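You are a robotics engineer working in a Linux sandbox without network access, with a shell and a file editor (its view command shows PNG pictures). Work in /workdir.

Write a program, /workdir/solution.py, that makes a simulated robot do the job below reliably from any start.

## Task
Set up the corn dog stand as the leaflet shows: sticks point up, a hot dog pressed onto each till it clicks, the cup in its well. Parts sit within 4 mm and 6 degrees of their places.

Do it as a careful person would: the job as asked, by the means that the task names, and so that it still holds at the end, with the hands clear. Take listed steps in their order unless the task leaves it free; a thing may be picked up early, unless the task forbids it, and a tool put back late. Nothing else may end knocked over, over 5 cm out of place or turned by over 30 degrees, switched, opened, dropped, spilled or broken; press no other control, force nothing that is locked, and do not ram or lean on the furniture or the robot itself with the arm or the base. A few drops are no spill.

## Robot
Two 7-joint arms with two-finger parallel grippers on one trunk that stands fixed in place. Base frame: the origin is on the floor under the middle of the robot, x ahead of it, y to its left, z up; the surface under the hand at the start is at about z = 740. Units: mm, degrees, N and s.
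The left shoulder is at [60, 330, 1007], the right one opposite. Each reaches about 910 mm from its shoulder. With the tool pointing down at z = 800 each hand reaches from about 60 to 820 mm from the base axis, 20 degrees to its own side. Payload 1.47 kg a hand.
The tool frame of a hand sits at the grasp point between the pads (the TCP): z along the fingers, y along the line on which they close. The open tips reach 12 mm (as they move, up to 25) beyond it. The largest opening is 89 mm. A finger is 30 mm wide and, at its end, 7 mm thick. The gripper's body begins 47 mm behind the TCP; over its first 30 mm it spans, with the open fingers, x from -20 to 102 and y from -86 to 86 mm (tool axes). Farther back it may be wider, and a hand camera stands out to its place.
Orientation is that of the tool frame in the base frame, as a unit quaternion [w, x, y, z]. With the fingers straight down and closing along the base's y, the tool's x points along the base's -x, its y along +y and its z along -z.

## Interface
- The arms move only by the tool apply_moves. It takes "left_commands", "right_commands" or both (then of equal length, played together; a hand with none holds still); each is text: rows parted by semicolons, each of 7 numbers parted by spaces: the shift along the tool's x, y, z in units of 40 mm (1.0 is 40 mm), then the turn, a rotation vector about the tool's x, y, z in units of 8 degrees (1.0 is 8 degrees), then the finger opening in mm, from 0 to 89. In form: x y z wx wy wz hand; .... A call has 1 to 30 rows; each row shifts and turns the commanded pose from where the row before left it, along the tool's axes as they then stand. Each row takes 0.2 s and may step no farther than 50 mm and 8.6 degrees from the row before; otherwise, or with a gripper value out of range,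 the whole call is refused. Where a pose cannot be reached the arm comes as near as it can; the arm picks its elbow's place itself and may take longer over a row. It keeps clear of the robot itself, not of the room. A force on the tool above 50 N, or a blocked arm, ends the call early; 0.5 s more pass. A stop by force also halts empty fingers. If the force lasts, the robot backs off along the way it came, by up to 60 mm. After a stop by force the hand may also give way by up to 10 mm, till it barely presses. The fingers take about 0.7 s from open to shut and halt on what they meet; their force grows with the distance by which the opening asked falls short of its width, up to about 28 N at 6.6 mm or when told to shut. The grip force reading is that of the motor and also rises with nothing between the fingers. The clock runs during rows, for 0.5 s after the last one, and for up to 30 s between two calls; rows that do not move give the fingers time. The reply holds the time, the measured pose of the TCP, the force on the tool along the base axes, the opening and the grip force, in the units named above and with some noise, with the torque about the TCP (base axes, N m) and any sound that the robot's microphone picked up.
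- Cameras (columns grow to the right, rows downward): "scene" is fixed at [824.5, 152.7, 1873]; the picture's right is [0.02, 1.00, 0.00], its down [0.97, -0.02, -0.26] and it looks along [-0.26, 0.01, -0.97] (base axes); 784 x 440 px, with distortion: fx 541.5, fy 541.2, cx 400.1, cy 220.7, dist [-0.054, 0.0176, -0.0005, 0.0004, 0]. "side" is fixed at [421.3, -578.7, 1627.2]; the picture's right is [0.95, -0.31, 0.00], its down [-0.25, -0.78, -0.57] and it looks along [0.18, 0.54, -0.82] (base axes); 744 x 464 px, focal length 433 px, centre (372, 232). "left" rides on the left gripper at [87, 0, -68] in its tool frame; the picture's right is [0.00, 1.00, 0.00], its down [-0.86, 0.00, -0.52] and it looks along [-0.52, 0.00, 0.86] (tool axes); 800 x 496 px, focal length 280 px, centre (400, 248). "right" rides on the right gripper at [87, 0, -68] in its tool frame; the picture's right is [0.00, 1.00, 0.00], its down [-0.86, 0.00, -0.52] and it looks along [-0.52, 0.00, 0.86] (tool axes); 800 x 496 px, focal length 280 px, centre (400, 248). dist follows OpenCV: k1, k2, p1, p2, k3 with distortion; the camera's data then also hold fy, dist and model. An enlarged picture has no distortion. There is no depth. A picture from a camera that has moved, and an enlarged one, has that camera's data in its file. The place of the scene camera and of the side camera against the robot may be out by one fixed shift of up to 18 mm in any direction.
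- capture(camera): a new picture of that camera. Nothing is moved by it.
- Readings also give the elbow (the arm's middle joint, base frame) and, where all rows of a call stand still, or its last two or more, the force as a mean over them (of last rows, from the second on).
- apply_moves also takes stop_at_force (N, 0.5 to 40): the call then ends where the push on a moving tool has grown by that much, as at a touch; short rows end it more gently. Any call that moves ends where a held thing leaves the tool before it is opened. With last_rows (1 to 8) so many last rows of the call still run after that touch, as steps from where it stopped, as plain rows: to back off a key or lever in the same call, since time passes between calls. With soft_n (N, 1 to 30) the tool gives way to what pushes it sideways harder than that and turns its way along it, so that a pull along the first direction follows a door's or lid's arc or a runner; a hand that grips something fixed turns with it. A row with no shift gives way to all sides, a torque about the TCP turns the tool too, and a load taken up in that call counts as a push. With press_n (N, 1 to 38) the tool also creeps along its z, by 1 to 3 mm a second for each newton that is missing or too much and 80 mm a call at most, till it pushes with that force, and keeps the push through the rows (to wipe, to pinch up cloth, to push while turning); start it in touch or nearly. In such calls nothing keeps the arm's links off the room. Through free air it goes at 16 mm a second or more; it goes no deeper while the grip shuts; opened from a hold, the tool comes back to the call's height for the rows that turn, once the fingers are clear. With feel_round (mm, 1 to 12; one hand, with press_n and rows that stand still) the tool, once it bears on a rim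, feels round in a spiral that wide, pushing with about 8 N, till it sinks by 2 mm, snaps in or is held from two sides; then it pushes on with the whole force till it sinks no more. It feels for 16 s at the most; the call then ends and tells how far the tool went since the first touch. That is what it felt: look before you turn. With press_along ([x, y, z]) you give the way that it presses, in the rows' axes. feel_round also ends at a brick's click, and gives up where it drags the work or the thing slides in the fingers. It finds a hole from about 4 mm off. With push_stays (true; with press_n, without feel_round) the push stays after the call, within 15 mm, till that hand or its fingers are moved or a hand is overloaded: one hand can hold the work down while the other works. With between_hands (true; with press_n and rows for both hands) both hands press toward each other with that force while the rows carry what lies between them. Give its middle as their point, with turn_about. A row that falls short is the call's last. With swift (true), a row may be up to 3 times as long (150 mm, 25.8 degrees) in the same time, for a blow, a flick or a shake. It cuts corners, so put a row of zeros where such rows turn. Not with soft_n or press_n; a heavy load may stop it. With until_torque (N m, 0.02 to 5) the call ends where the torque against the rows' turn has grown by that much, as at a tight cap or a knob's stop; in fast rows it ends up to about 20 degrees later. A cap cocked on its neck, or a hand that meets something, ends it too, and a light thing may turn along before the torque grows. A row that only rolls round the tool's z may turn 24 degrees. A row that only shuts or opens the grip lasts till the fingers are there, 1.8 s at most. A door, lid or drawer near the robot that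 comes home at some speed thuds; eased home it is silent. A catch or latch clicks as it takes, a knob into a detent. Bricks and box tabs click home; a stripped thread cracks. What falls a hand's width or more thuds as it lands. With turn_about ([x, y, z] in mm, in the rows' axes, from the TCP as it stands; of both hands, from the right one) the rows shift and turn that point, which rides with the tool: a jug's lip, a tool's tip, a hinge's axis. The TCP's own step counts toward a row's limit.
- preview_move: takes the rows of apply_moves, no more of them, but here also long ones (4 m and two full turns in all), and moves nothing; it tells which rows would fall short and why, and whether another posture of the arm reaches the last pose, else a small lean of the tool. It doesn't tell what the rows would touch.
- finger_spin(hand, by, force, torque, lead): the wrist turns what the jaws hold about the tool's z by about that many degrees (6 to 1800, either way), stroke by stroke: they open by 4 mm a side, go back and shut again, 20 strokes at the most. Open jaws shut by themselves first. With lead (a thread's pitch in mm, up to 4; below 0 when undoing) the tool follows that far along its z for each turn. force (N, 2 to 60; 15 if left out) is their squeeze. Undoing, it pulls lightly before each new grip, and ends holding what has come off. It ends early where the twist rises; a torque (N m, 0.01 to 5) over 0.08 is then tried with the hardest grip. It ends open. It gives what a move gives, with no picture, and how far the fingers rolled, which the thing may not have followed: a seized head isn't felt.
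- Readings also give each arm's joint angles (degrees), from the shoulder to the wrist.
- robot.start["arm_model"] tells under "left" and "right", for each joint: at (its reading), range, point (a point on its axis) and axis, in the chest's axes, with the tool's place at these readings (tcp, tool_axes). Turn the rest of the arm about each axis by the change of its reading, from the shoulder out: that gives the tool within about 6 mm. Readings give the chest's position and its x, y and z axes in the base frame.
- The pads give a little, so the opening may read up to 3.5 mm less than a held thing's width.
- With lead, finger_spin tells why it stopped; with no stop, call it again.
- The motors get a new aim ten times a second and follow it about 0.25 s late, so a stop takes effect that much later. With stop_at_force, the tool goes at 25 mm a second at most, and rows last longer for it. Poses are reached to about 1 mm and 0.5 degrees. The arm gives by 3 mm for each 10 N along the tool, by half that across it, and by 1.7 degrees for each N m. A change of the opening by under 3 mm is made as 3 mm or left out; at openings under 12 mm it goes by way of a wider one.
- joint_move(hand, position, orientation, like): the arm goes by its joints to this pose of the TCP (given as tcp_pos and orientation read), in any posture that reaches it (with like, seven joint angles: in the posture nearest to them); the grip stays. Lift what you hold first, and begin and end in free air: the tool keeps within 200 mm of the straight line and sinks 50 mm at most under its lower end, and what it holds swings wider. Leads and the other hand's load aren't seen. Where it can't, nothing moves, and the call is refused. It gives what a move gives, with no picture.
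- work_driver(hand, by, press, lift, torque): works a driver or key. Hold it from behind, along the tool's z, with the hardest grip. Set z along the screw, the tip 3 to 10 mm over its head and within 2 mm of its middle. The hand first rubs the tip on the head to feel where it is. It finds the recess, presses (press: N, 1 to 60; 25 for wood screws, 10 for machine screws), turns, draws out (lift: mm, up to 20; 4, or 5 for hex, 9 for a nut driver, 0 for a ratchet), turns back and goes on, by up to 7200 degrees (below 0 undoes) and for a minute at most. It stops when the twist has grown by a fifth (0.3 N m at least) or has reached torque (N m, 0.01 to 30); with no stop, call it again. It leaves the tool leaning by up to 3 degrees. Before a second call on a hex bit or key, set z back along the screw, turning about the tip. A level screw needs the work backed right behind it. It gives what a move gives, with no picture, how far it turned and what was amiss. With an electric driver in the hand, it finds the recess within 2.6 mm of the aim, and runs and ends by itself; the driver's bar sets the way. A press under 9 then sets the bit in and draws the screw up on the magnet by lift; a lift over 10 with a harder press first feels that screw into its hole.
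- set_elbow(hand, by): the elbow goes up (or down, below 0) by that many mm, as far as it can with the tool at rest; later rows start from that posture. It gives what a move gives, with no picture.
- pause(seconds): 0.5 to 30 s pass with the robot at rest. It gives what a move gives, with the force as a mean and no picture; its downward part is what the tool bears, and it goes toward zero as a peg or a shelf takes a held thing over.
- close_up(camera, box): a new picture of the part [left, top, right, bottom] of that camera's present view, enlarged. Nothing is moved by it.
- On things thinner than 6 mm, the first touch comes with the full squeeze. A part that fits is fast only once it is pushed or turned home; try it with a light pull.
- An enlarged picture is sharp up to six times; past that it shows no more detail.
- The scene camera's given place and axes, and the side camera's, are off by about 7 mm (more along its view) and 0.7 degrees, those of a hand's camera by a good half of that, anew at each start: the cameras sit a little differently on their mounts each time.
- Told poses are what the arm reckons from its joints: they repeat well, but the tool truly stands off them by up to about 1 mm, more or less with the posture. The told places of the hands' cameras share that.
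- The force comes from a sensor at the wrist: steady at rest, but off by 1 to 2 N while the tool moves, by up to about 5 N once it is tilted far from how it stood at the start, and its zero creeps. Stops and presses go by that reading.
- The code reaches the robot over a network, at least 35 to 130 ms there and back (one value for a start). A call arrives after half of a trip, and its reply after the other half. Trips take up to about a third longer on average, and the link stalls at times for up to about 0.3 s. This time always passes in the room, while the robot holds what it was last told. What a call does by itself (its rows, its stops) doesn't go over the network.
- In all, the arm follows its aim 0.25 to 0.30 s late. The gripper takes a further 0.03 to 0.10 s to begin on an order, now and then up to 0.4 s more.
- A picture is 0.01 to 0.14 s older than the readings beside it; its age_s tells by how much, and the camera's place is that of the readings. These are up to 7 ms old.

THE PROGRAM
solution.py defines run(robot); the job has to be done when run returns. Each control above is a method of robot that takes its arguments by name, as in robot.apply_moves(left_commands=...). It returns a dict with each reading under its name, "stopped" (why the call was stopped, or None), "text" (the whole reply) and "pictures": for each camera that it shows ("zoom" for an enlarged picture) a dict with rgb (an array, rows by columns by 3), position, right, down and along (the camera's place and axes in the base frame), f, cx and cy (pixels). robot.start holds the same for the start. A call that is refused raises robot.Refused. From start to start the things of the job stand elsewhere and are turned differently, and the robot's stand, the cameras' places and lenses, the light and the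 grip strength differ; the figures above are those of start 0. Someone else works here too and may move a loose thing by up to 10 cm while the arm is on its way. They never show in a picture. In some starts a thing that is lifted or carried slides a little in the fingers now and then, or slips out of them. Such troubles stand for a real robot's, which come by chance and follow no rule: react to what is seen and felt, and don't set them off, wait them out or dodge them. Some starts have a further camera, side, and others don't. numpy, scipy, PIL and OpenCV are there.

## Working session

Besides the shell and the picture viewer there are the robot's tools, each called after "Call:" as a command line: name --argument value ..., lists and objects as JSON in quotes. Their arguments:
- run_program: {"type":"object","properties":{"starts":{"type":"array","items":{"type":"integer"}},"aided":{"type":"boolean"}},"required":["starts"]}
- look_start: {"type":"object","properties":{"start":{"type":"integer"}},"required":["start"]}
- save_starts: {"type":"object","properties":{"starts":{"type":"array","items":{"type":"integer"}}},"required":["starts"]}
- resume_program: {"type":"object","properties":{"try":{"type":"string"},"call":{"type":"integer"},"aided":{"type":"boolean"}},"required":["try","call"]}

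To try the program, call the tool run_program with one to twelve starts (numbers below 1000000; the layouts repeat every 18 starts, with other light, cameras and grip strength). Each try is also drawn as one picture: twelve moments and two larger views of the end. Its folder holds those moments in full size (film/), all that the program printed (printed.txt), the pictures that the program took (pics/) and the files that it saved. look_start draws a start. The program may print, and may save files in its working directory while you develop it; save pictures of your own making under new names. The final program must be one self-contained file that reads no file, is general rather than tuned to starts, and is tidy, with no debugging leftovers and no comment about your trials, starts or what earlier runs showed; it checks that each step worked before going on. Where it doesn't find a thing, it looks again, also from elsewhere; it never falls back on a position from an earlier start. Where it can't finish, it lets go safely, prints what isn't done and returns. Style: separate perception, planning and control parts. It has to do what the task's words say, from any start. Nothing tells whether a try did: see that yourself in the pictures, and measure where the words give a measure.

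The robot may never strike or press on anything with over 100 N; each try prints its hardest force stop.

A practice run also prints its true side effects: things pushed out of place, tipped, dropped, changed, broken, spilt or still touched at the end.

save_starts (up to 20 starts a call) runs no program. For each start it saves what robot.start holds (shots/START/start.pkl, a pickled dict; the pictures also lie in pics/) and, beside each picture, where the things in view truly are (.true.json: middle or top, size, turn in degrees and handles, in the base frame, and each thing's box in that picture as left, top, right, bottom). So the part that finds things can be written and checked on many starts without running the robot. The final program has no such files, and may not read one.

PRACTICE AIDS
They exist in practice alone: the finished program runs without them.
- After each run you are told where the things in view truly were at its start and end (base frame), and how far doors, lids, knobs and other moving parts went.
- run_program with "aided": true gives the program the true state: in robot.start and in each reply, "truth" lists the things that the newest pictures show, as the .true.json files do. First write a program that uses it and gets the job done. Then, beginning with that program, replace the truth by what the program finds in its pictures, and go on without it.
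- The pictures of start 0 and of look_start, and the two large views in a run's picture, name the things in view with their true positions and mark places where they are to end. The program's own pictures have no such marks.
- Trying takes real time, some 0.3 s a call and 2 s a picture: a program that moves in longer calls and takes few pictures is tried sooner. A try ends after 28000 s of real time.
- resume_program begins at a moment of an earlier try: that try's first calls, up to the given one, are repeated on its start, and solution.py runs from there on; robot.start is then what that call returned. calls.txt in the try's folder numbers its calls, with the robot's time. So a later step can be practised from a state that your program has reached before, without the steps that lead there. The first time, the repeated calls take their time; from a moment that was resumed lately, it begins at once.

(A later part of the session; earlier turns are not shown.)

```bash
cd /workdir && cat src/g_job2.py; cat dev/log.py; cat dev/brief.sh
```

```text
class Job(Workplace):
    """Sets the parts in, one by one, and checks each step."""

    def do(self):
        self.persist(self.get_bearings)
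        self.fill(STICK, HOT_DOG)
        for limit in LEAN_LIMITS:
            self.persist(self.examine_stand)
            leaning = [number for (kind, number), part in self.scene.stand.items() if kind is HOT_DOG
                       and np.linalg.norm(level(part.middle - self.scene.goal(kind, number).middle)) > limit]
            if not leaning and not any(map(self.scene.vacant, PLACES)):
                return
            for number in leaning:
                self.persist(self.straighten, number)
            self.fill(STICK, HOT_DOG, CUP)
        raise Unfinished("the stand doesn't pass its last check")

    def fill(self, *kinds):
        """Set in all parts of these kinds, in this order."""
        for _ in range(30):
            if not self.persist(self.fill_next, kinds):
                return
        raise Unfinished("the parts don't stay in their places")

    def fill_next(self, kinds):
        """Do the step that is due, the far places first; False if there is none."""
        self.examine("stand")
        for kind, number in self.scene.stand:
            if kind is HOT_DOG and (kind, number) not in self.pressed:
                self.press_home(number)
                return True
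        for kind in kinds:
            if vacant := self.scene.vacant(kind):
                shoulder = self.arms.models[HAND_FOR[kind]].points[0]
                self.set_in(kind, max(vacant, key=lambda n: np.linalg.norm(self.scene.goal(kind, n).foot - shoulder)))
                return True
        return False

    def persist(self, step, *arguments):
        """Do the step; after a setback, empty the hands, look at the table again and do it anew."""
        for attempt in range(TRIES):
            try:
                if attempt:
                    self.empty_hands()
                    self.survey()
                return step(*arguments)
            except Setback as setback:
                print(f"Setback: {setback}.")
        raise Unfinished("a step failed again and again")

    def set_in(self, kind, number):
        """Bring a part of this kind to its place."""
        hand = self.fetch(kind, number)
        for attempt, ahead in enumerate((0.0, 2.0, -2.0)):
            stroke, view = self.bring_near(hand, number)
            found, steady = check_in_hand(view, self.held(hand), self.arms.pose(hand))
            if steady and not attempt:
                self.hold(hand, found)
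            elif self.measure_load(hand, view) > 3.0:
                stroke, view = self.bring_near(hand, number)
            if kind is HOT_DOG:
                is_in = self.press_on(hand, number, stroke, view, ahead)
            else:
                is_in = self.lower_in(hand, number, stroke)
            if is_in:
                return
        self.examined.discard("stand")
        raise Setback(f"the {kind.name} doesn't go in")

    # ---- what the hands hold --------------------------------------------------------

    def has_load(self, hand):
        width = 2 * self.loads[hand].kind.radius
        return abs(self.arms.width(hand) - width) < 1.2 + 0.12 * width

    def held(self, hand):
        """The part in this hand, in the base frame."""
        if not self.has_load(hand):
            raise Setback(f"the {self.loads[hand].kind.name} isn't in the fingers")
        return self.loads[hand].moved(self.arms.pose(hand))

    def hold(self, hand, part):
        self.loads[hand] = part.moved(self.arms.pose(hand).inverse())

    def let_go(self, hand, way_out):
        self.arms.fingers(hand, self.loads.pop(hand).kind.opening)
        self.arms.move(hand, self.arms.pose(hand).shifted(way_out))

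    def empty_hands(self):
        """Put down what the hands hold; a part that was lost over its place counts as there till that is seen."""
        for hand, load in list(self.loads.items()):
            if self.has_load(hand):
                self.put_aside(hand)
                continue
            tool = self.arms.pose(hand)
            self.let_go(hand, -Planner.BACK_OFF * tool.R[:, 2])
            self.examined.discard(load.kind)
            for number in self.scene.vacant(load.kind):
                goal = self.scene.goal(load.kind, number)
                if np.linalg.norm(level(tool.to_base(load.foot) - goal.foot)) < 20.0:
                    self.scene.stand[load.kind, number] = goal
                    self.examined.discard("stand")

    def put_aside(self, hand):
        """Put the held part down where it can be taken anew."""
        kind = self.loads[hand].kind
        stroke = self.planner.set_down(hand, self.loads[hand], None)
        if stroke is None:
            raise Unfinished(f"there is no place to put the {kind.name} down")
        near, above, down, away = stroke.poses
        self.travel(hand, stroke.posture, near)
        self.arms.move(hand, above)
        if self.arms.move(hand, down.shifted(8.0 * UP), stop_at=4.0):
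            self.arms.move(hand, down.shifted(-8.0 * (kind is CUP) * UP), 2.0, stop_at=3.0)
        part = self.held(hand)
        self.let_go(hand, away.p - down.p)
        self.scene.loose.append(Part(CUP, level(part.foot) + self.scene.table_z * UP, UP) if kind is CUP else part)
        self.examined.discard(kind)

    # ---- taking ---------------------------------------------------------------------

    def fetch(self, kind, number):
        """Take a part of this kind, by way of another place if need be; gives the hand that holds it."""
        for _ in range(3):
            self.examine("block", kind)
            hand, part, stroke, direct = self.choose(kind, self.scene.goal(kind, number))
            self.take(hand, part, stroke)
            if direct:
                return hand
            self.put_aside(hand)
        raise Setback(f"the {kind.name} can't be taken so that it can be set in")

    def choose(self, kind, goal):
        """A hand, a part, the stroke that takes it, and whether that hand can also set it in."""
        scene, hands = self.scene, (HAND_FOR[kind], other_hand(HAND_FOR[kind]))
        parts = sorted(scene.loose_of(kind), key=lambda part: (scene.in_notch(part), part.middle[0]))
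        if not parts:
            self.examined.discard(kind)
            raise Setback(f"no loose {kind.name} is to be seen")
        for target, part in itertools.product((goal, None), parts):
            plans = []
            for hand in hands:
                if not plans or min(plans)[0] > 3.0:
                    self.park(other_hand(hand))
                    if plan := self.planner.transfer(hand, part, target):
                        plans.append((plan[0] + 1.5 * hands.index(hand), hand, plan[1]))
            if plans:
                _, hand, stroke = min(plans)
                return hand, part, stroke, target is goal
        raise Unfinished(f"neither hand can take a {kind.name}")

    def take(self, hand, part, stroke):
        arms, kind = self.arms, part.kind
        self.park(other_hand(hand))
        arms.fingers(hand, 89.0 if kind is CUP else kind.opening)
        self.travel(hand, stroke.posture, stroke.poses[0])
        view = self.cameras.look(hand)
        self.examined.discard(kind)      # till the part is safely in the fingers
        found = measure_cup([view], part, 5.0) if kind is CUP else measure_lying(view, part, 5.0)
        if not found or found.distance_to(part) > 6.0:
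            raise Setback(f"the {kind.name} isn't where it was")
        hover, grasp, lifted = (part.motion_to(found) @ pose for pose in stroke.poses)
        arms.move(hand, hover)
        if not arms.move(hand, grasp, stop_at=4.0) and np.linalg.norm(arms.pose(hand).p - grasp.p) > 3.0:
            arms.move(hand, hover)
            raise Setback(f"the fingers met something on their way to the {kind.name}")
        arms.fingers(hand, 0.0)
        self.hold(hand, found.gripped(arms.pose(hand)))
        if not self.has_load(hand):
            self.let_go(hand, hover.p - grasp.p)
            raise Setback(f"the fingers missed the {kind.name}")
        self.examined.add(kind)
        self.scene.loose.remove(part)
        self.hold(hand, check_in_hand(self.cameras.look(hand), self.held(hand), arms.pose(hand))[0])
        arms.move(hand, lifted)
        self.held(hand)

    # ---- carrying -------------------------------------------------------------------

    def bring_near(self, hand, number):
        """Carry the held part near to its place: the stroke that sets it in, and the view from there."""
        load = self.loads[hand]
        stroke = self.planner.set_down(hand, load, self.scene.goal(load.kind, number))
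        if stroke is None:
            raise Setback(f"the {load.kind.name} can't be set in as it is held")
        self.travel(hand, stroke.posture, stroke.poses[0])
        view = self.cameras.look(hand)
        self.locate_block(view)
        return stroke, view

    def measure_load(self, hand, own_view):
        """Let the other hand look from the side at how the part sits in this one; gives how far it has moved."""
        tool, part, helper = self.arms.pose(hand), self.held(hand), other_hand(hand)
        side_view = self.look_at(helper, part.at(50.0), 230.0,
                                 looking([oblique(way * tool.R[:, 1], 70) for way in (1, -1)]))
        self.park(helper)
        side_view = self.tied_to_block(side_view).among(self.scene.parts())
        found = measure_in_hand(own_view, side_view, part, tool)
        if found is None:
            raise Setback(f"the {part.kind.name} can't be made out in the fingers")
        self.hold(hand, found)
        return found.distance_to(part)

    # ---- setting in -----------------------------------------------------------------

    def lower_in(self, hand, number, stroke):
        """Lower the stick into its hole, or the cup into its well, feeling for the opening; True if it is in."""
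        arms, kind = self.arms, self.loads[hand].kind
        goal, depth, direction = self.scene.goal(kind, number), ENGAGEMENT[kind], facing(stroke.poses[2])
        seated = pose_for(self.loads[hand], goal, direction)
        for ahead, aside in TAPS:
            trial = seated.shifted(ahead * direction + aside * np.cross(UP, direction))
            touched = (arms.move(hand, trial.shifted((depth + 5.0) * UP), 5.0, stop_at=4.0)
                       and not arms.move(hand, trial.shifted(-12.0 * UP), 2.5, stop_at=5.0))
            if touched and self.held(hand).foot[2] < goal.foot[2] + depth - 15.0:
                self.let_go(hand, stroke.poses[3].p - stroke.poses[2].p)
                self.confirm(hand, kind, number)
                return True
            arms.move_to_height(hand, seated.p[2] + depth + (12.0 if touched else 20.0))
            if not touched:
                break
        return False

    def confirm(self, hand, kind, number):
        """See that the part that was let go stands in its place; if that isn't plain, the stand is looked over."""
        found = self.measure_placed(kind, number, [self.cameras.look(hand)])
        self.scene.stand[kind, number] = found or self.scene.goal(kind, number)
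        if not found:
            self.examined.discard("stand")

    def press_on(self, hand, number, stroke, near_view, ahead):
        """Slip the hot dog over its stick's point and press it down; True if it is on the stick."""
        arms, scene, load = self.arms, self.scene, self.loads[hand]
        goal, stick, direction = scene.goal(HOT_DOG, number), scene.stand[STICK, number], facing(stroke.poses[2])
        seated = pose_for(load, goal, direction)
        above = seated.shifted((ENGAGEMENT[HOT_DOG] + 20.0) * UP)
        views = [self.among_parts(near_view, but=stick)]
        arms.move(hand, above)
        views.append(self.among_parts(self.cameras.look(hand), but=stick))
        stick = measure_standing(views, scene.goal(STICK, number), scene.block) or stick
        on_point = pose_for(load, Part(HOT_DOG, stick.head + ahead * direction, UP), direction)
        clicks = arms.clicks
        is_on = (arms.move(hand, on_point.shifted(8.0 * UP), 5.0, stop_at=3.0)
                 and arms.move(hand, on_point.shifted(-16.0 * UP), 4.0, stop_at=3.0)
                 and not arms.move(hand, seated.shifted(-10.0 * UP), 4.0, stop_at=4.0)
                 and self.held(hand).foot[2] < goal.foot[2] + 12.0)
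        if not is_on and arms.clicks == clicks:
            arms.move_to_height(hand, above.p[2])
            return False
        if arms.clicks > clicks or arms.push_till_click(hand, (20.0, 28.0)):
            self.pressed.add((HOT_DOG, number))
        scene.stand[HOT_DOG, number] = goal
        arms.move(hand, seated.shifted((arms.pose(hand).p[2] + 1.5 - seated.p[2]) * UP), loaded=True)
        self.let_go(hand, stroke.poses[3].p - stroke.poses[2].p)
        return True

    def approach_hot_dog(self, number, plan, opening):
        """Bring either hand to the start of the stroke that plan gives: the hand and the stroke's poses, or None."""
        known = self.scene.stand[HOT_DOG, number]
        for hand in ("right", "left"):
            self.park(other_hand(hand))
            if stroke := plan(hand, known):
                self.arms.fingers(hand, opening)
                self.travel(hand, stroke.posture, stroke.poses[0])
                self.locate_block(self.cameras.look(hand))
                motion = known.motion_to(self.scene.stand[HOT_DOG, number])
                return hand, [motion @ pose for pose in stroke.poses]
        return None

    def press_home(self, number):
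        """Press on the top of a hot dog that is on its stick but hasn't clicked."""
        self.examine("block")
        approach = self.approach_hot_dog(number, self.planner.top_press, 0.0)
        if approach is None:
            raise Unfinished("a hot dog that hasn't clicked is out of reach")
        arms, (hand, (_, above, touch)) = self.arms, approach
        arms.move(hand, above)
        touched = not arms.move(hand, touch.shifted(-12.0 * UP), 2.5, stop_at=4.0)
        clicked = touched and arms.push_till_click(hand, (20.0, 28.0, 34.0))
        arms.move_to_height(hand, above.p[2])
        if not touched:
            self.examined.discard("stand")
            raise Setback("the hot dog isn't on its stick")
        if not clicked:
            print("A hot dog is pressed down as hard as is safe, but no click was heard.")
        self.pressed.add((HOT_DOG, number))

    def straighten(self, number):
        """Take light hold of a hot dog that leans with its stick, and leave it upright."""
        self.examine("block")
        approach = self.approach_hot_dog(number, self.planner.regrip, HOT_DOG.opening)
        if approach is None:
            return
        arms, (hand, (away, grasp)) = self.arms, approach
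        if arms.move(hand, grasp, 5.0, stop_at=3.0):
            arms.fingers(hand, 20.0)
            tool, goal = arms.pose(hand), self.scene.goal(HOT_DOG, number)
            load = self.scene.stand[HOT_DOG, number].gripped(tool).moved(tool.inverse())
            upright = pose_for(load, goal, facing(tool))
            upright = upright.shifted((tool.p[2] - upright.p[2]) * UP)
            for _ in range(3):
                if np.linalg.norm(level(arms.pose(hand).p - upright.p)) > 0.4:
                    arms.move(hand, upright)
            arms.fingers(hand, HOT_DOG.opening)
            self.scene.stand[HOT_DOG, number] = goal
        arms.move(hand, arms.pose(hand).shifted(away.p - grasp.p))

    # ---- the end --------------------------------------------------------------------

    def withdraw(self):
        self.empty_hands()
        self.park(*HANDS)

    def undone(self):
        counts = [f"{len(self.scene.vacant(kind))} {kind.name}(s)" for kind in PLACES]
        unpressed = sum(place[0] is HOT_DOG and place not in self.pressed for place in self.scene.stand)
        return f"Not set in: {', '.join(counts)}; not pressed home: {unpressed} hot dog(s)"


def run(robot):
    job = Job(robot)
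    try:
        job.do()
        print("The stand is set up.")
    except (Unfinished, robot.Refused) as reason:
        print(f"Not finished: {reason}. {job.undone()}.")
    try:
        job.withdraw()
    except (Setback, Unfinished, robot.Refused) as reason:
        print(f"The hands couldn't be drawn clear: {reason}.")


# ---- development logging ----
import pickle as _pk, time as _tm, sys as _sys, traceback as _tb, builtins as _bi
np.set_printoptions(precision=1,suppress=True,linewidth=200)
_log=open('log.txt','w')
def _L(*a): _bi.print(*a,file=_log,flush=True)
def print(*a):
    _L(*a); _bi.print('%.0f'%(_rob.t if _rob else 0),*[str(x)[:110] for x in a])
class _Rob:
    def __init__(s,r): s.r=r; s.start=r.start; s.Refused=r.Refused; s.n=0; s.truth=r.start.get('truth'); s.calls=0; s.t=0
    def who(s):
        f=_sys._getframe(2); names=[]
        while f and len(names)<2:
            n=f.f_code.co_name
            if n not in ('_rows','move','move_to_height','look','swing','travel','look_at','note','<genexpr>','<listcomp>','w','persist','_mv'): names.append(n)
            f=f.f_back
        return names
    def show(s,rep,h,tag):
        s.calls+=1; s.t=rep['time']
        _L('  %3d %6.1f %-22s'%(s.calls,rep['time'],tag),h[0],np.array(rep[h+'_tcp_pos']),'F',np.array(rep.get(h+'_mean force',rep[h+'_force'])),'w',rep[h+'_width'],rep[h+'_grasp_force'],('STOP '+rep['stopped'][15:17] if 'by as much as was asked' in rep['stopped'] else 'ODDSTOP '+rep['stopped'][:150]) if rep['stopped'] else '',rep.get('heard',''))
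        return rep
    def apply_moves(s,**k): return s.show(s.r.apply_moves(**k),'left' if 'left_commands' in k else 'right','<'.join(s.who()))
    def joint_move(s,**k):
        try: return s.show(s.r.joint_move(**k),k['hand'],'J '+'<'.join(s.who()))
        except s.r.Refused as e: _L('  REFUSED',e); raise
    def capture(s,camera):
        rep=s.r.capture(camera=camera); s.calls+=1; s.n+=1; name='%03d_%s'%(s.n,s.who()[0]); pic=dict(rep['pictures'][camera]); rgb=pic.pop('rgb'); j=s.job
        s.truth=rep.get('truth'); _L('  %3d        PIC'%s.calls,name,camera)
        def plain(x):
            if isinstance(x,Pose): return ('Pose',x.p,x.R)
            if isinstance(x,Part): return ('Part',x.kind.name,x.foot,x.axis,x.girth)
            if isinstance(x,dict): return {(k.length if isinstance(k,Tray) else (k[0].name,k[1]) if isinstance(k,tuple) else k):plain(v) for k,v in x.items()}
            if isinstance(x,list): return [plain(v) for v in x]
            return x
        _pk.dump(dict(pic=pic,camera=camera,last={k:v for k,v in {**j.arms.readings,**rep}.items() if k!='pictures'},truth=s.truth,scene=plain(vars(j.scene)),loads=plain(j.loads),mounts=plain(j.cameras.mounts),fixed=plain(j.cameras.fixed),calibrated=set(j.cameras.calibrated)),open(name+'.pkl','wb')); cv2.imwrite(name+'.png',rgb[...,::-1])
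        return rep
_rob=None
def _true(p):
    if not _rob or not _rob.truth: return ''
    c=[t for t in _rob.truth if p.kind.name in t['name']]
    if not c: return 'no truth'
    t=min(c,key=lambda t:np.linalg.norm(t['centre']-p.middle)); return 'err %s tilt %s'%(p.middle-t['centre'],t['tilt'])
def _fmt(x):
    if isinstance(x,Part): return '%s mid %s ax %s g%.2f %s'%(x.kind.name,x.middle,np.round(x.axis*57.3),x.girth,_true(x))
    if isinstance(x,Pose): return '%s %.1f'%(x.p,np.degrees(bearing(x.R[:,0])))
    if isinstance(x,Fit): return 'fit'
    if isinstance(x,tuple): return ' | '.join(map(_fmt,x))
    if isinstance(x,float): return '%.2f'%x
    return str(x)
_last={}
_fit=PartFitter.fit
def _pf(self,*a,**k):
    r=_fit(self,*a,**k); f=r[1]; S=f.seen; M=f.matched
    _last['fit']=' '.join('%d/%d'%(M[:,w].sum(),S[:,w].sum()) for w in (SIDES,FOOT,HEAD))+' v%s'%(f.values*[1,1,1,57,57,100]); return r
PartFitter.fit=_pf
def _wrap(name):
    f=globals()[name]
    def w(*a,**k):
        _last['fit']=''; t=_tm.process_time(); r=f(*a,**k); t=_tm.process_time()-t; _L('        .',name,_fmt(r),_last['fit'],'(%.1fs)'%t if t>1.5 else ''); return r
    globals()[name]=w
for _n in 'find_block find_tray find_leaflet calibrate_on_fingers calibrate_on_block calibrate_fixed_camera measure_block measure_tray check_in_hand measure_in_hand measure_lying measure_standing measure_cup measure_stray foot_evidence'.split(): _wrap(_n)
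_init=Job.__init__
def _ji(self,robot): robot.job=self; _init(self,robot)
Job.__init__=_ji
_choose=Job.choose
def _ch(self,kind,goal):
    t=_tm.process_time(); r=_choose(self,kind,goal); _L('== CHOOSE',kind.name,r[0],r[1].middle,'direct',r[3],'cost %.1f'%r[2].cost,'lean %.0f'%np.degrees(np.arcsin(-r[2].load.axis[2])),'foot',r[2].load.foot,'(%.1fs)'%(_tm.process_time()-t)); return r
Job.choose=_ch
_es=Workplace.examine_stand
def _es2(self):
    _es(self); sc=self.scene
    print('stand',np.array([np.linalg.norm(level(p.middle-sc.goal(k,n).middle)) for (k,n),p in sorted(sc.stand.items(),key=lambda i:i[0][1]) if k is HOT_DOG]),len(sc.stand))
Workplace.examine_stand=_es2
_run=run
def run(robot):
    global _rob
    _rob=_Rob(robot)
    try: _run(_rob)
    except Exception: print('CRASH'); _L(_tb.format_exc()); _bi.print(_tb.format_exc()[-400:])
#!/bin/sh
# the notable lines of a run
grep -n "Setback\|CRASH\|None\|False\|measure_in_hand\|measure_stray\|Not fin\|set up\|thud\|fingers<let_go.*put_aside\|Error\|ODDSTOP\|^stand\|press_home" runs/$1*/log.txt | cut -c1-190 | sed 's/runs\///; s/\/log.txt//; s/  */ /g'
```

```bash
cd /workdir && cat src/b_see3.py src/b_see2.py
```

```text
# ---- measuring things whose place is roughly known ------------------------------------

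def seen_through(view, correction):
    """How things seem moved in this view if its camera truly stands off by this correction."""
    return view.pose @ correction.inverse() @ view.pose.inverse()


def calibrate_on_fingers(views, mount, opening):
    """Where a hand's camera sits, all but a turn about the fingertips, and the support for that."""
    views, fingers = [view.posed(mount) for view in views], finger_outline(opening)
    for view in views:
        view.open = np.ones_like(view.open)

    def fit_from(start, views, reaches):
        return fit_outline(views, lambda values, view: fingers.moved(seen_through(view, nudge(values))),
                           [6, 6, 10, 0.001, 0.001, 0.008], reaches, start)

    starts = itertools.product((-5, 0, 5), (-4, 4), (-7, 7), [0], [0], [0])
    rough = max((fit_from(start, views[:2], (10, 6, 3, 2)) for start in starts), key=Fit.merit)
    fit = fit_from(rough.values, views, (3, 2, 2))
    return mount @ nudge(fit.values), fit.support()


def calibrate_on_block(views, mount, block, height_spread):
    """From views of the block out of different postures: the mount with that turn, the block, the support."""
    fingertips = Pose(mount.to_local([0.0, 0.0, 5.0]), np.eye(3))

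    def correction(values):
        return fingertips @ nudge([0.0, 0.0, 0.0, *values[4:6], 0.0]) @ fingertips.inverse()

    def outline_of(values, view):
        seen = slid(block, values).shifted(values[6:].reshape(-1, 3)[views.index(view)])
        return block_outline(seen_through(view, correction(values)) @ seen, view.pose.p, HOLES)

    spread = [10, 10, height_spread, 0.05, 0.01, 0.01] + [ARM_ERROR] * 3 * len(views)
    fit = fit_outline(views, outline_of, spread, (14, 8, 4, 2, 2))
    return mount @ correction(fit.values), slid(block, fit.values), fit.support()


def calibrate_fixed_camera(view, seen_block, scene):
    """The true pose of a fixed camera, to which the block, now measured, seemed to be at seen_block."""
    view = view.posed(view.pose.shifted(scene.block.p - seen_block.p))
    outline = Outline.join(block_outline(scene.block, view.pose.p, []),
                           *(tray_outline(tray, pose, False) for tray, pose in scene.trays.items()))
    fit = fit_outline([view], lambda values, _: outline.moved(seen_through(view, nudge(values))),
                      [15, 15, 15, 0.012, 0.012, 0.012], (5, 3, 2, 2))
    return view.pose @ nudge(fit.values)


def measure_block(view, block, holes):
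    """The block's pose, as reckoned by the arm that looks, and the share of its edges that are seen there."""
    fit = fit_outline([view], lambda values, _: block_outline(slid(block, values), view.pose.p, holes),
                      [3.0, 3.0, ARM_ERROR, 0.015], (8, 4, 2, 2))
    return slid(block, fit.values), fit.support()


def measure_tray(view, tray, pose):
    starts = [[x, y, 0.0, 0.0] for x in (-5.0, 5.0) for y in (-5.0, 0.0, 5.0)]
    fit = max((fit_outline([view], lambda values, _: tray_outline(tray, slid(pose, values), tray is STICK_REST),
                           [8, 8, 0.1, 0.05], (6, 4, 2, 2), start) for start in starts), key=Fit.merit)
    return slid(pose, fit.values)


def part_outline(part, eye, floor=-np.inf):
    """What shows of a part above the floor: both sides, its foot, and its head or rim."""
    sides = side_outline(part, eye, np.linspace(3.0, part.kind.length - 3.0, 37))
    if part.kind is CUP:
        head = ring_outline(np.zeros(3), CUP_MOUTH, 60).moved(Pose(part.head, axes_from(part.axis, [1, 0.1, 0])))
    else:
        head = end_outline(part, eye, 1)
    outline = Outline.join(sides, end_outline(part, eye, -1), head)
    outline.shown = outline.points[:, 2] > floor
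    return outline


SIDES, ENDS, FOOT, HEAD = slice(0, 74), slice(74, None), slice(74, 85), slice(85, None)   # of those points


class PartFitter:
    """Fits a part to views by six values: shifts across it, sideways and along it, turns about the
    first two of these ways (at the pivot, a distance from its foot), and a change of its girth."""

    def __init__(self, views, part, pivot=None, across=(0.3, 0.1, 1.0), floor=-np.inf):
        self.views, self.part, self.floor = views, part, floor
        pivot = part.kind.length / 2 if pivot is None else pivot
        self.frame = Pose(part.at(pivot), axes_from(part.axis, across))

    def part_at(self, values):
        part = self.part.moved(self.frame @ nudge([*values[:5], 0.0]) @ self.frame.inverse())
        return Part(part.kind, part.foot, part.axis, part.girth + values[5])

    def outline_at(self, values, view):
        return part_outline(self.part_at(values), view.pose.p, self.floor)

    def fit(self, spread, reaches, starts=(None,)):
        """The part and its fit; of several starts, the one that ends best."""
        fit = max((fit_outline(self.views, self.outline_at, spread, reaches, start) for start in starts),
                  key=Fit.merit)
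        return self.part_at(fit.values), fit

    def likeliest(self, guesses, count, reach=3.0):
        """The guesses with the most outline points that have an edge within reach."""
        def evidence(values):
            total = 0.0
            for view in self.views:
                pixels, normals, seen = in_picture(view, self.outline_at(values, view))
                contrast = nearest_edges(view, pixels, normals, reach)[1]
                total += (np.clip(contrast / EDGE_CONTRAST - 1.0, -1.0, 1.0) * seen).sum()
            return total

        return sorted(guesses, key=evidence, reverse=True)[:count]


def guesses_round(centres, **steps):
    """All ways of adding the steps, given by the names of a part's six values, to the centres."""
    names = ("across", "sideways", "along", "swing", "tilt", "girth")
    grid = np.array(list(itertools.product(*(steps.get(name, [0.0]) for name in names))))
    return [np.asarray(centre) + offset for centre in centres for offset in grid]


def fitter_in_hand(views, part, tool):
    """A fitter for a part that may have slid along the pads and turned between them."""
    return PartFitter(views, part, (tool.p - part.foot) @ part.axis, np.cross(tool.R[:, 1], part.axis))


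def check_in_hand(view, part, tool):
    """The held part as the hand's own camera shows it, and whether it sits where it was thought to."""
    fitter, spread = fitter_in_hand([view], part, tool), np.array([0.5, 0.5, 1.5, 0.004, 0.004, 0.04])
    centred = fitter.fit(spread * [0.01, 1, 0.01, 1, 0.01, 1], (4, 2))[1].values
    starts = fitter.likeliest(guesses_round([centred], along=np.arange(-6.0, 6.1, 0.75)), 2, 1.5)
    found, fit = fitter.fit(spread, (2, 2), starts)
    moved = np.abs(view.project([found.foot, found.head]) - view.project([part.foot, part.head]))[:, 1].max()
    return found, moved < 2.5 and min(fit.support(SIDES), fit.support(ENDS)) > 0.6


def measure_in_hand(own_view, side_view, part, tool):
    """The held part after it has slid or turned, or None."""
    both = fitter_in_hand([own_view, side_view], part, tool)
    starts = fitter_in_hand([side_view], part, tool).likeliest(
        guesses_round([np.zeros(6)], across=np.arange(-15.0, 15.1, 2.5), tilt=np.radians(np.arange(-44, 45, 2))), 5)
    starts = both.likeliest(guesses_round(starts, along=np.arange(-30.0, 30.1, 2.0)), 6)
    found, fit = both.fit([8.0, 1.0, 15.0, 0.005, 0.4, 0.05], (4, 3, 2, 2), starts)
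    return found if fit.support() > 0.55 else None


def fit_lying(view, rod, within):
    fitter = PartFitter([view], rod, across=UP)
    starts = fitter.likeliest(guesses_round([np.zeros(6)], sideways=np.arange(-3.0, 3.1, 1.5),
                                            swing=np.radians([-2, 0, 2])), 2)
    starts = [fitter.fit([0.3, 3.0, 0.01, 0.03, 0.003, 0.03], (4, 2), starts)[1].values]
    starts = fitter.likeliest(guesses_round(starts, along=np.arange(-within, within + 0.1, 1.0)), 3, 2.0)
    return fitter.fit([ARM_ERROR, 3.0, within, 0.03, 0.003, 0.03], (3, 2, 2), starts)


def measure_lying(view, rod, within):
    """The stick or hot dog that lies at this guess's height and within so many mm of it, or None."""
    found, fit = fit_lying(view, rod, within)
    return found if fit.support(SIDES) > 0.7 and fit.support(ENDS) > 0.45 else None


def measure_stray(views, rod):
    """The stick or hot dog that lies at any height and slant where the first view shows this guess, or None."""
    fits = []
    for guess in (rod, rod.reversed()):
        fitter = PartFitter(views, guess, across=views[0].pose.p - guess.middle)
        starts = fitter.likeliest(guesses_round([np.zeros(6)], across=np.arange(-30.0, 45.0, 3.0),
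                                                tilt=np.radians(np.arange(-24, 25, 3))), 4)
        starts = fitter.likeliest(guesses_round(starts, along=np.arange(-20.0, 20.1, 2.0)), 4)
        fits.append(fitter.fit([20.0, 4.0, 10.0, 0.05, 0.2, 0.03], (4, 3, 2, 2), starts))
    found, fit = max(fits, key=lambda pair: pair[1].merit())
    return found if fit.support(SIDES) > 0.65 and fit.support(ENDS) > 0.45 else None


def foot_evidence(view, rod):
    """Above 1 if the rod's foot is plainly its blunt or bored end, below -1 if its head is."""
    if rod.kind is STICK:
        return (fit_lying(view, rod, 12.0)[1].merit() - fit_lying(view, rod.reversed(), 12.0)[1].merit()) / 12
    return (bore_evidence(view, rod) - bore_evidence(view, rod.reversed())) / 0.15


def bore_evidence(view, hot_dog):
    """Above 0 if the foot shows a dark bore, below 0 if it faces the camera and shows none."""
    spokes = circle(12) @ axes_from(hot_dog.axis, [0.3, 0.1, 1.0])[:, :2].T
    bore, skin = (hot_dog.at(depth) + radius * spokes for depth, radius in ((0.0, 2.0), (1.5, 7.5)))
    if unit(view.pose.p - hot_dog.foot) @ hot_dog.axis > -0.5 or not view.sees(skin).all():
        return 0.0
    bore, skin = (np.median(sample(view.rgb[..., 0], view.project(ring))) for ring in (bore, skin))
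    return float(0.65 - bore / max(skin, 1.0))


def measure_standing(views, part, block):
    """The stick, or the hot dog on it, that leans a little about its hole; None if it isn't there."""
    top = block.p[2]
    fitter = PartFitter(views, part, top - HOLE_DEPTH / 2 - part.foot[2], level(views[0].pose.R[:, 2]), top + 1)
    leans = np.linspace(-0.045, 0.045, 7)
    starts = fitter.likeliest(guesses_round([np.zeros(6)], swing=leans, tilt=leans), 3)
    found, fit = fitter.fit([0.5, 0.5, 0.3 if part.kind is STICK else 1.0, 0.025, 0.025, 0.03], (4, 3, 2, 2), starts)
    return found if fit.support(SIDES) > 0.58 and fit.support(ENDS) > 0.4 else None


def measure_cup(views, cup, within):
    """The upright cup that stands within so many mm of this guess, or None."""
    fitter, steps = PartFitter(views, cup), np.arange(-within, within + 0.1, 2.5)
    starts = fitter.likeliest(guesses_round([np.zeros(6)], across=steps, sideways=steps), 3)
    found, fit = fitter.fit([within, within, 0.5, 0.002, 0.002, 0.001], (4, 3, 2, 2), starts)
    return found if fit.support(HEAD) > 0.55 else None


# ---- finding things anywhere on the table, by their colours and shapes ----------------

# Middle and half range of brightness, red against green, and blue against both, all as
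# logarithms and taken against the table's own.
WOOD = ((0.60, -0.08, -0.07), (0.42, 0.19, 0.19))
PALE_WOOD = ((0.70, -0.14, 0.02), (0.50, 0.19, 0.25))
BLUE = ((0.10, -0.60, 0.85), (0.70, 0.38, 0.45))
WHITE = ((0.70, -0.19, 0.25), (0.58, 0.16, 0.17))
RED = ((-0.15, 0.48, -0.45), (0.70, 0.28, 0.40))
GREY = ((0.00, -0.22, 0.30), (1.40, 0.15, 0.20))
COLOUR_OF = {STICK: PALE_WOOD, HOT_DOG: RED}

CELL = 2.0
TABLE_GRID = np.stack(np.meshgrid(np.arange(260.0, 1060.0, CELL), np.arange(-660.0, 660.0, CELL),
                                  indexing="ij"), -1)


def at_height(places, z):
    return np.concatenate([places, np.full_like(places[..., :1], z)], -1)


def likeness(view, colour, table_z):
    """For each pixel, how well it has this colour: 0 to 1."""
    red, green, blue = cv2.split(np.log(cv2.GaussianBlur(view.rgb, (0, 0), 0.6) + 8.0))
    tints = cv2.merge([(red + green + blue) / 3, red - green, blue - (red + green) / 2])
    table = at_height(TABLE_GRID[70:280:4, 100:-100:4].reshape(-1, 2), table_z)
    table_tint = np.median(sample(tints, view.project(table[view.sees(table)])), 0)
    off = ((tints - table_tint - np.float32(colour[0])) / np.float32(colour[1])) ** 2
    return np.exp(-(off * off).sum(2))


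class TopView:
    """A picture of one value per pixel, laid onto a level plane over the table."""

    BORDER = 150        # cells; templates reach no farther

    def __init__(self, view, image, z):
        laid = sample(image * view.open, view.project(at_height(TABLE_GRID, z)))
        self.cells = np.pad(laid, self.BORDER)

    def mean(self, template, yaw=0.0):
        """For each place, the mean value at the template's points, with it laid there at this yaw."""
        rows, columns = TABLE_GRID.shape[:2]
        offsets = np.rint(template @ turn(UP * yaw)[:2, :2].T / CELL).astype(int) + self.BORDER
        total = np.zeros((rows, columns), np.float32)
        for i, j in offsets:
            total += self.cells[i:i + rows, j:j + columns]
        return total / len(offsets)


def lattice(xs, ys):
    return np.array([(x, y) for x in xs for y in ys], float)


def frame_points(length, width, along=8, across=3):
    """Points round a rectangle."""
    x, y = length / 2, width / 2
    return np.vstack([lattice(np.linspace(-x, x, along), (-y, y)),
                      lattice((-x, x), np.linspace(-y, y, across + 2)[1:-1])])


def best_places(score_at, yaws, count=1, footprint=(60.0, 60.0)):
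    """The highest peaks of score_at(yaw) over places and yaws, as (score, x, y, yaw), best first."""
    best = np.full(TABLE_GRID.shape[:2], -np.inf, np.float32)
    best_yaw = np.zeros_like(best)
    for yaw in yaws:
        score = score_at(yaw)
        best_yaw[score > best] = yaw
        best = np.maximum(best, score)
    peaks = []
    for _ in range(count):
        cell = np.unravel_index(best.argmax(), best.shape)
        peaks.append((float(best[cell]), *TABLE_GRID[cell], float(best_yaw[cell])))
        offsets = (TABLE_GRID - TABLE_GRID[cell]) @ turn(UP * best_yaw[cell])[:2, :2]
        best[(np.abs(offsets) < footprint).all(2)] = -np.inf
    return peaks


def find_block(view, table_z):
    """The block's pose, or None."""
    length, width, height = BLOCK_SIZE
    z = table_z + height
    wood = TopView(view, likeness(view, WOOD, table_z), z)
    inside, outside = frame_points(length - 14, width - 14), frame_points(length + 50, width + 50)
    (score, x, y, yaw), = best_places(lambda yaw: wood.mean(inside, yaw) - wood.mean(outside, yaw),
                                      np.radians(np.arange(0, 180, 3)))
    if score < 0.5:
        return None
    fits = []
    for guess in (flat_pose(x, y, z, yaw), flat_pose(x, y, z, yaw + np.pi)):
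        fit = fit_outline([view], lambda values, _: block_outline(slid(guess, values), view.pose.p, []),
                          [8, 8, 12, 0.05], (6, 3, 2))
        fits.append((fit.merit(), slid(guess, fit.values * [1, 1, 0, 1])))
    return max(fits, key=lambda fit: fit[0])[1]


def find_tray(view, tray, table_z):
    """The tray's pose, or None."""
    colours = {STICK_REST: (BLUE,), RIBBED_BOARD: (WHITE, RED)}[tray]
    own = TopView(view, sum(likeness(view, colour, table_z) for colour in colours).clip(0, 1),
                  table_z + tray.plate)
    inside = frame_points(tray.length - 12, tray.width - 12, 12, 4)
    outside = frame_points(tray.length + 36, tray.width + 36, 12, 4)
    (score, x, y, yaw), = best_places(lambda yaw: own.mean(inside, yaw) - own.mean(outside, yaw),
                                      np.radians(np.arange(0, 180, 3)))
    return flat_pose(x, y, table_z, yaw) if score > 0.5 else None


def find_leaflet(view, table_z):
    """The leaflet's pose, or None. It faces the robot and leans away from it."""
    white = likeness(view, WHITE, table_z)
    strips = []
    for share, sign in ((-0.07, -1), (0.06, 1), (0.5, 1), (0.94, 1), (1.07, -1)):
        x, y = share * LEAFLET_DEPTH, LEAFLET_WIDTH / 2
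        layer = TopView(view, white, table_z + share * LEAFLET_HEIGHT)
        strips.append((layer, lattice([x], np.linspace(12 - y, y - 12, 8)), sign / (2.5 + sign / 2)))
        if sign > 0:
            strips += [(layer, lattice([x], (12 - y, y - 12)), 0.2), (layer, lattice([x], (-y - 14, y + 14)), -0.2)]
    (score, x, y, yaw), = best_places(
        lambda yaw: sum(weight * layer.mean(points, yaw) for layer, points, weight in strips),
        np.radians(np.arange(-45, 46, 3)))
    return flat_pose(x, y, table_z, yaw) if score > 0.6 else None


def find_rods(view, kind, table_z, z, count=9):
    """Sticks or hot dogs that lie at about this height, as (score, part); either end may be the foot."""
    top = TopView(view, likeness(view, COLOUR_OF[kind], table_z), z)
    half, flank = kind.length / 2, kind.radius + 5.0
    stretches = [np.linspace(6 - half, -4, 7), np.linspace(4, half - 6, 7)]
    beyond = np.array([-14.0, -7.0, 7.0, 14.0]) + [-half, -half, half, half]
    core = (-0.6 * kind.radius, 0.6 * kind.radius) if kind is HOT_DOG else (0.0,)

    def ridge(xs, yaw):
        flanks = [top.mean(lattice(xs, [y]), yaw) for y in (-flank, flank)]
        return top.mean(lattice(xs, core), yaw) - np.maximum(*flanks)

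    def score_at(yaw):
        return np.minimum(*(ridge(xs, yaw) for xs in stretches)) - 0.6 * ridge(beyond, yaw).clip(0)

    peaks = best_places(score_at, np.radians(np.arange(0, 180, 2)), count, (half, kind.radius + 7.0))
    return [(score, Part(kind, np.array([x, y, z]) - half * heading(yaw), heading(yaw)))
            for score, x, y, yaw in peaks if score > 0.15]


def find_cups(view, table_z, count=3):
    """Where the standing cup may be, as (score, part): its mouth is a disc of plain grey."""
    grey = likeness(view, GREY, table_z)
    dark_grey = grey * (1 - likeness(view, WHITE, table_z))
    plain, dark = (TopView(view, image, table_z + CUP.length) for image in (grey, dark_grey))
    disc = np.vstack([radius * circle(count) for radius, count in ((8, 4), (17, 10), (25, 16))])
    score = (0.5 * plain.mean(disc) + 0.5 * dark.mean(25 * circle(24))
             - 0.7 * dark.mean(37 * circle(24)) - 0.3 * plain.mean(37 * circle(24)))
    return [(score, Part(CUP, np.array([x, y, table_z]), UP))
            for score, x, y, _ in best_places(lambda _: score, [0.0], count, (40.0, 40.0)) if score > 0.25]
```

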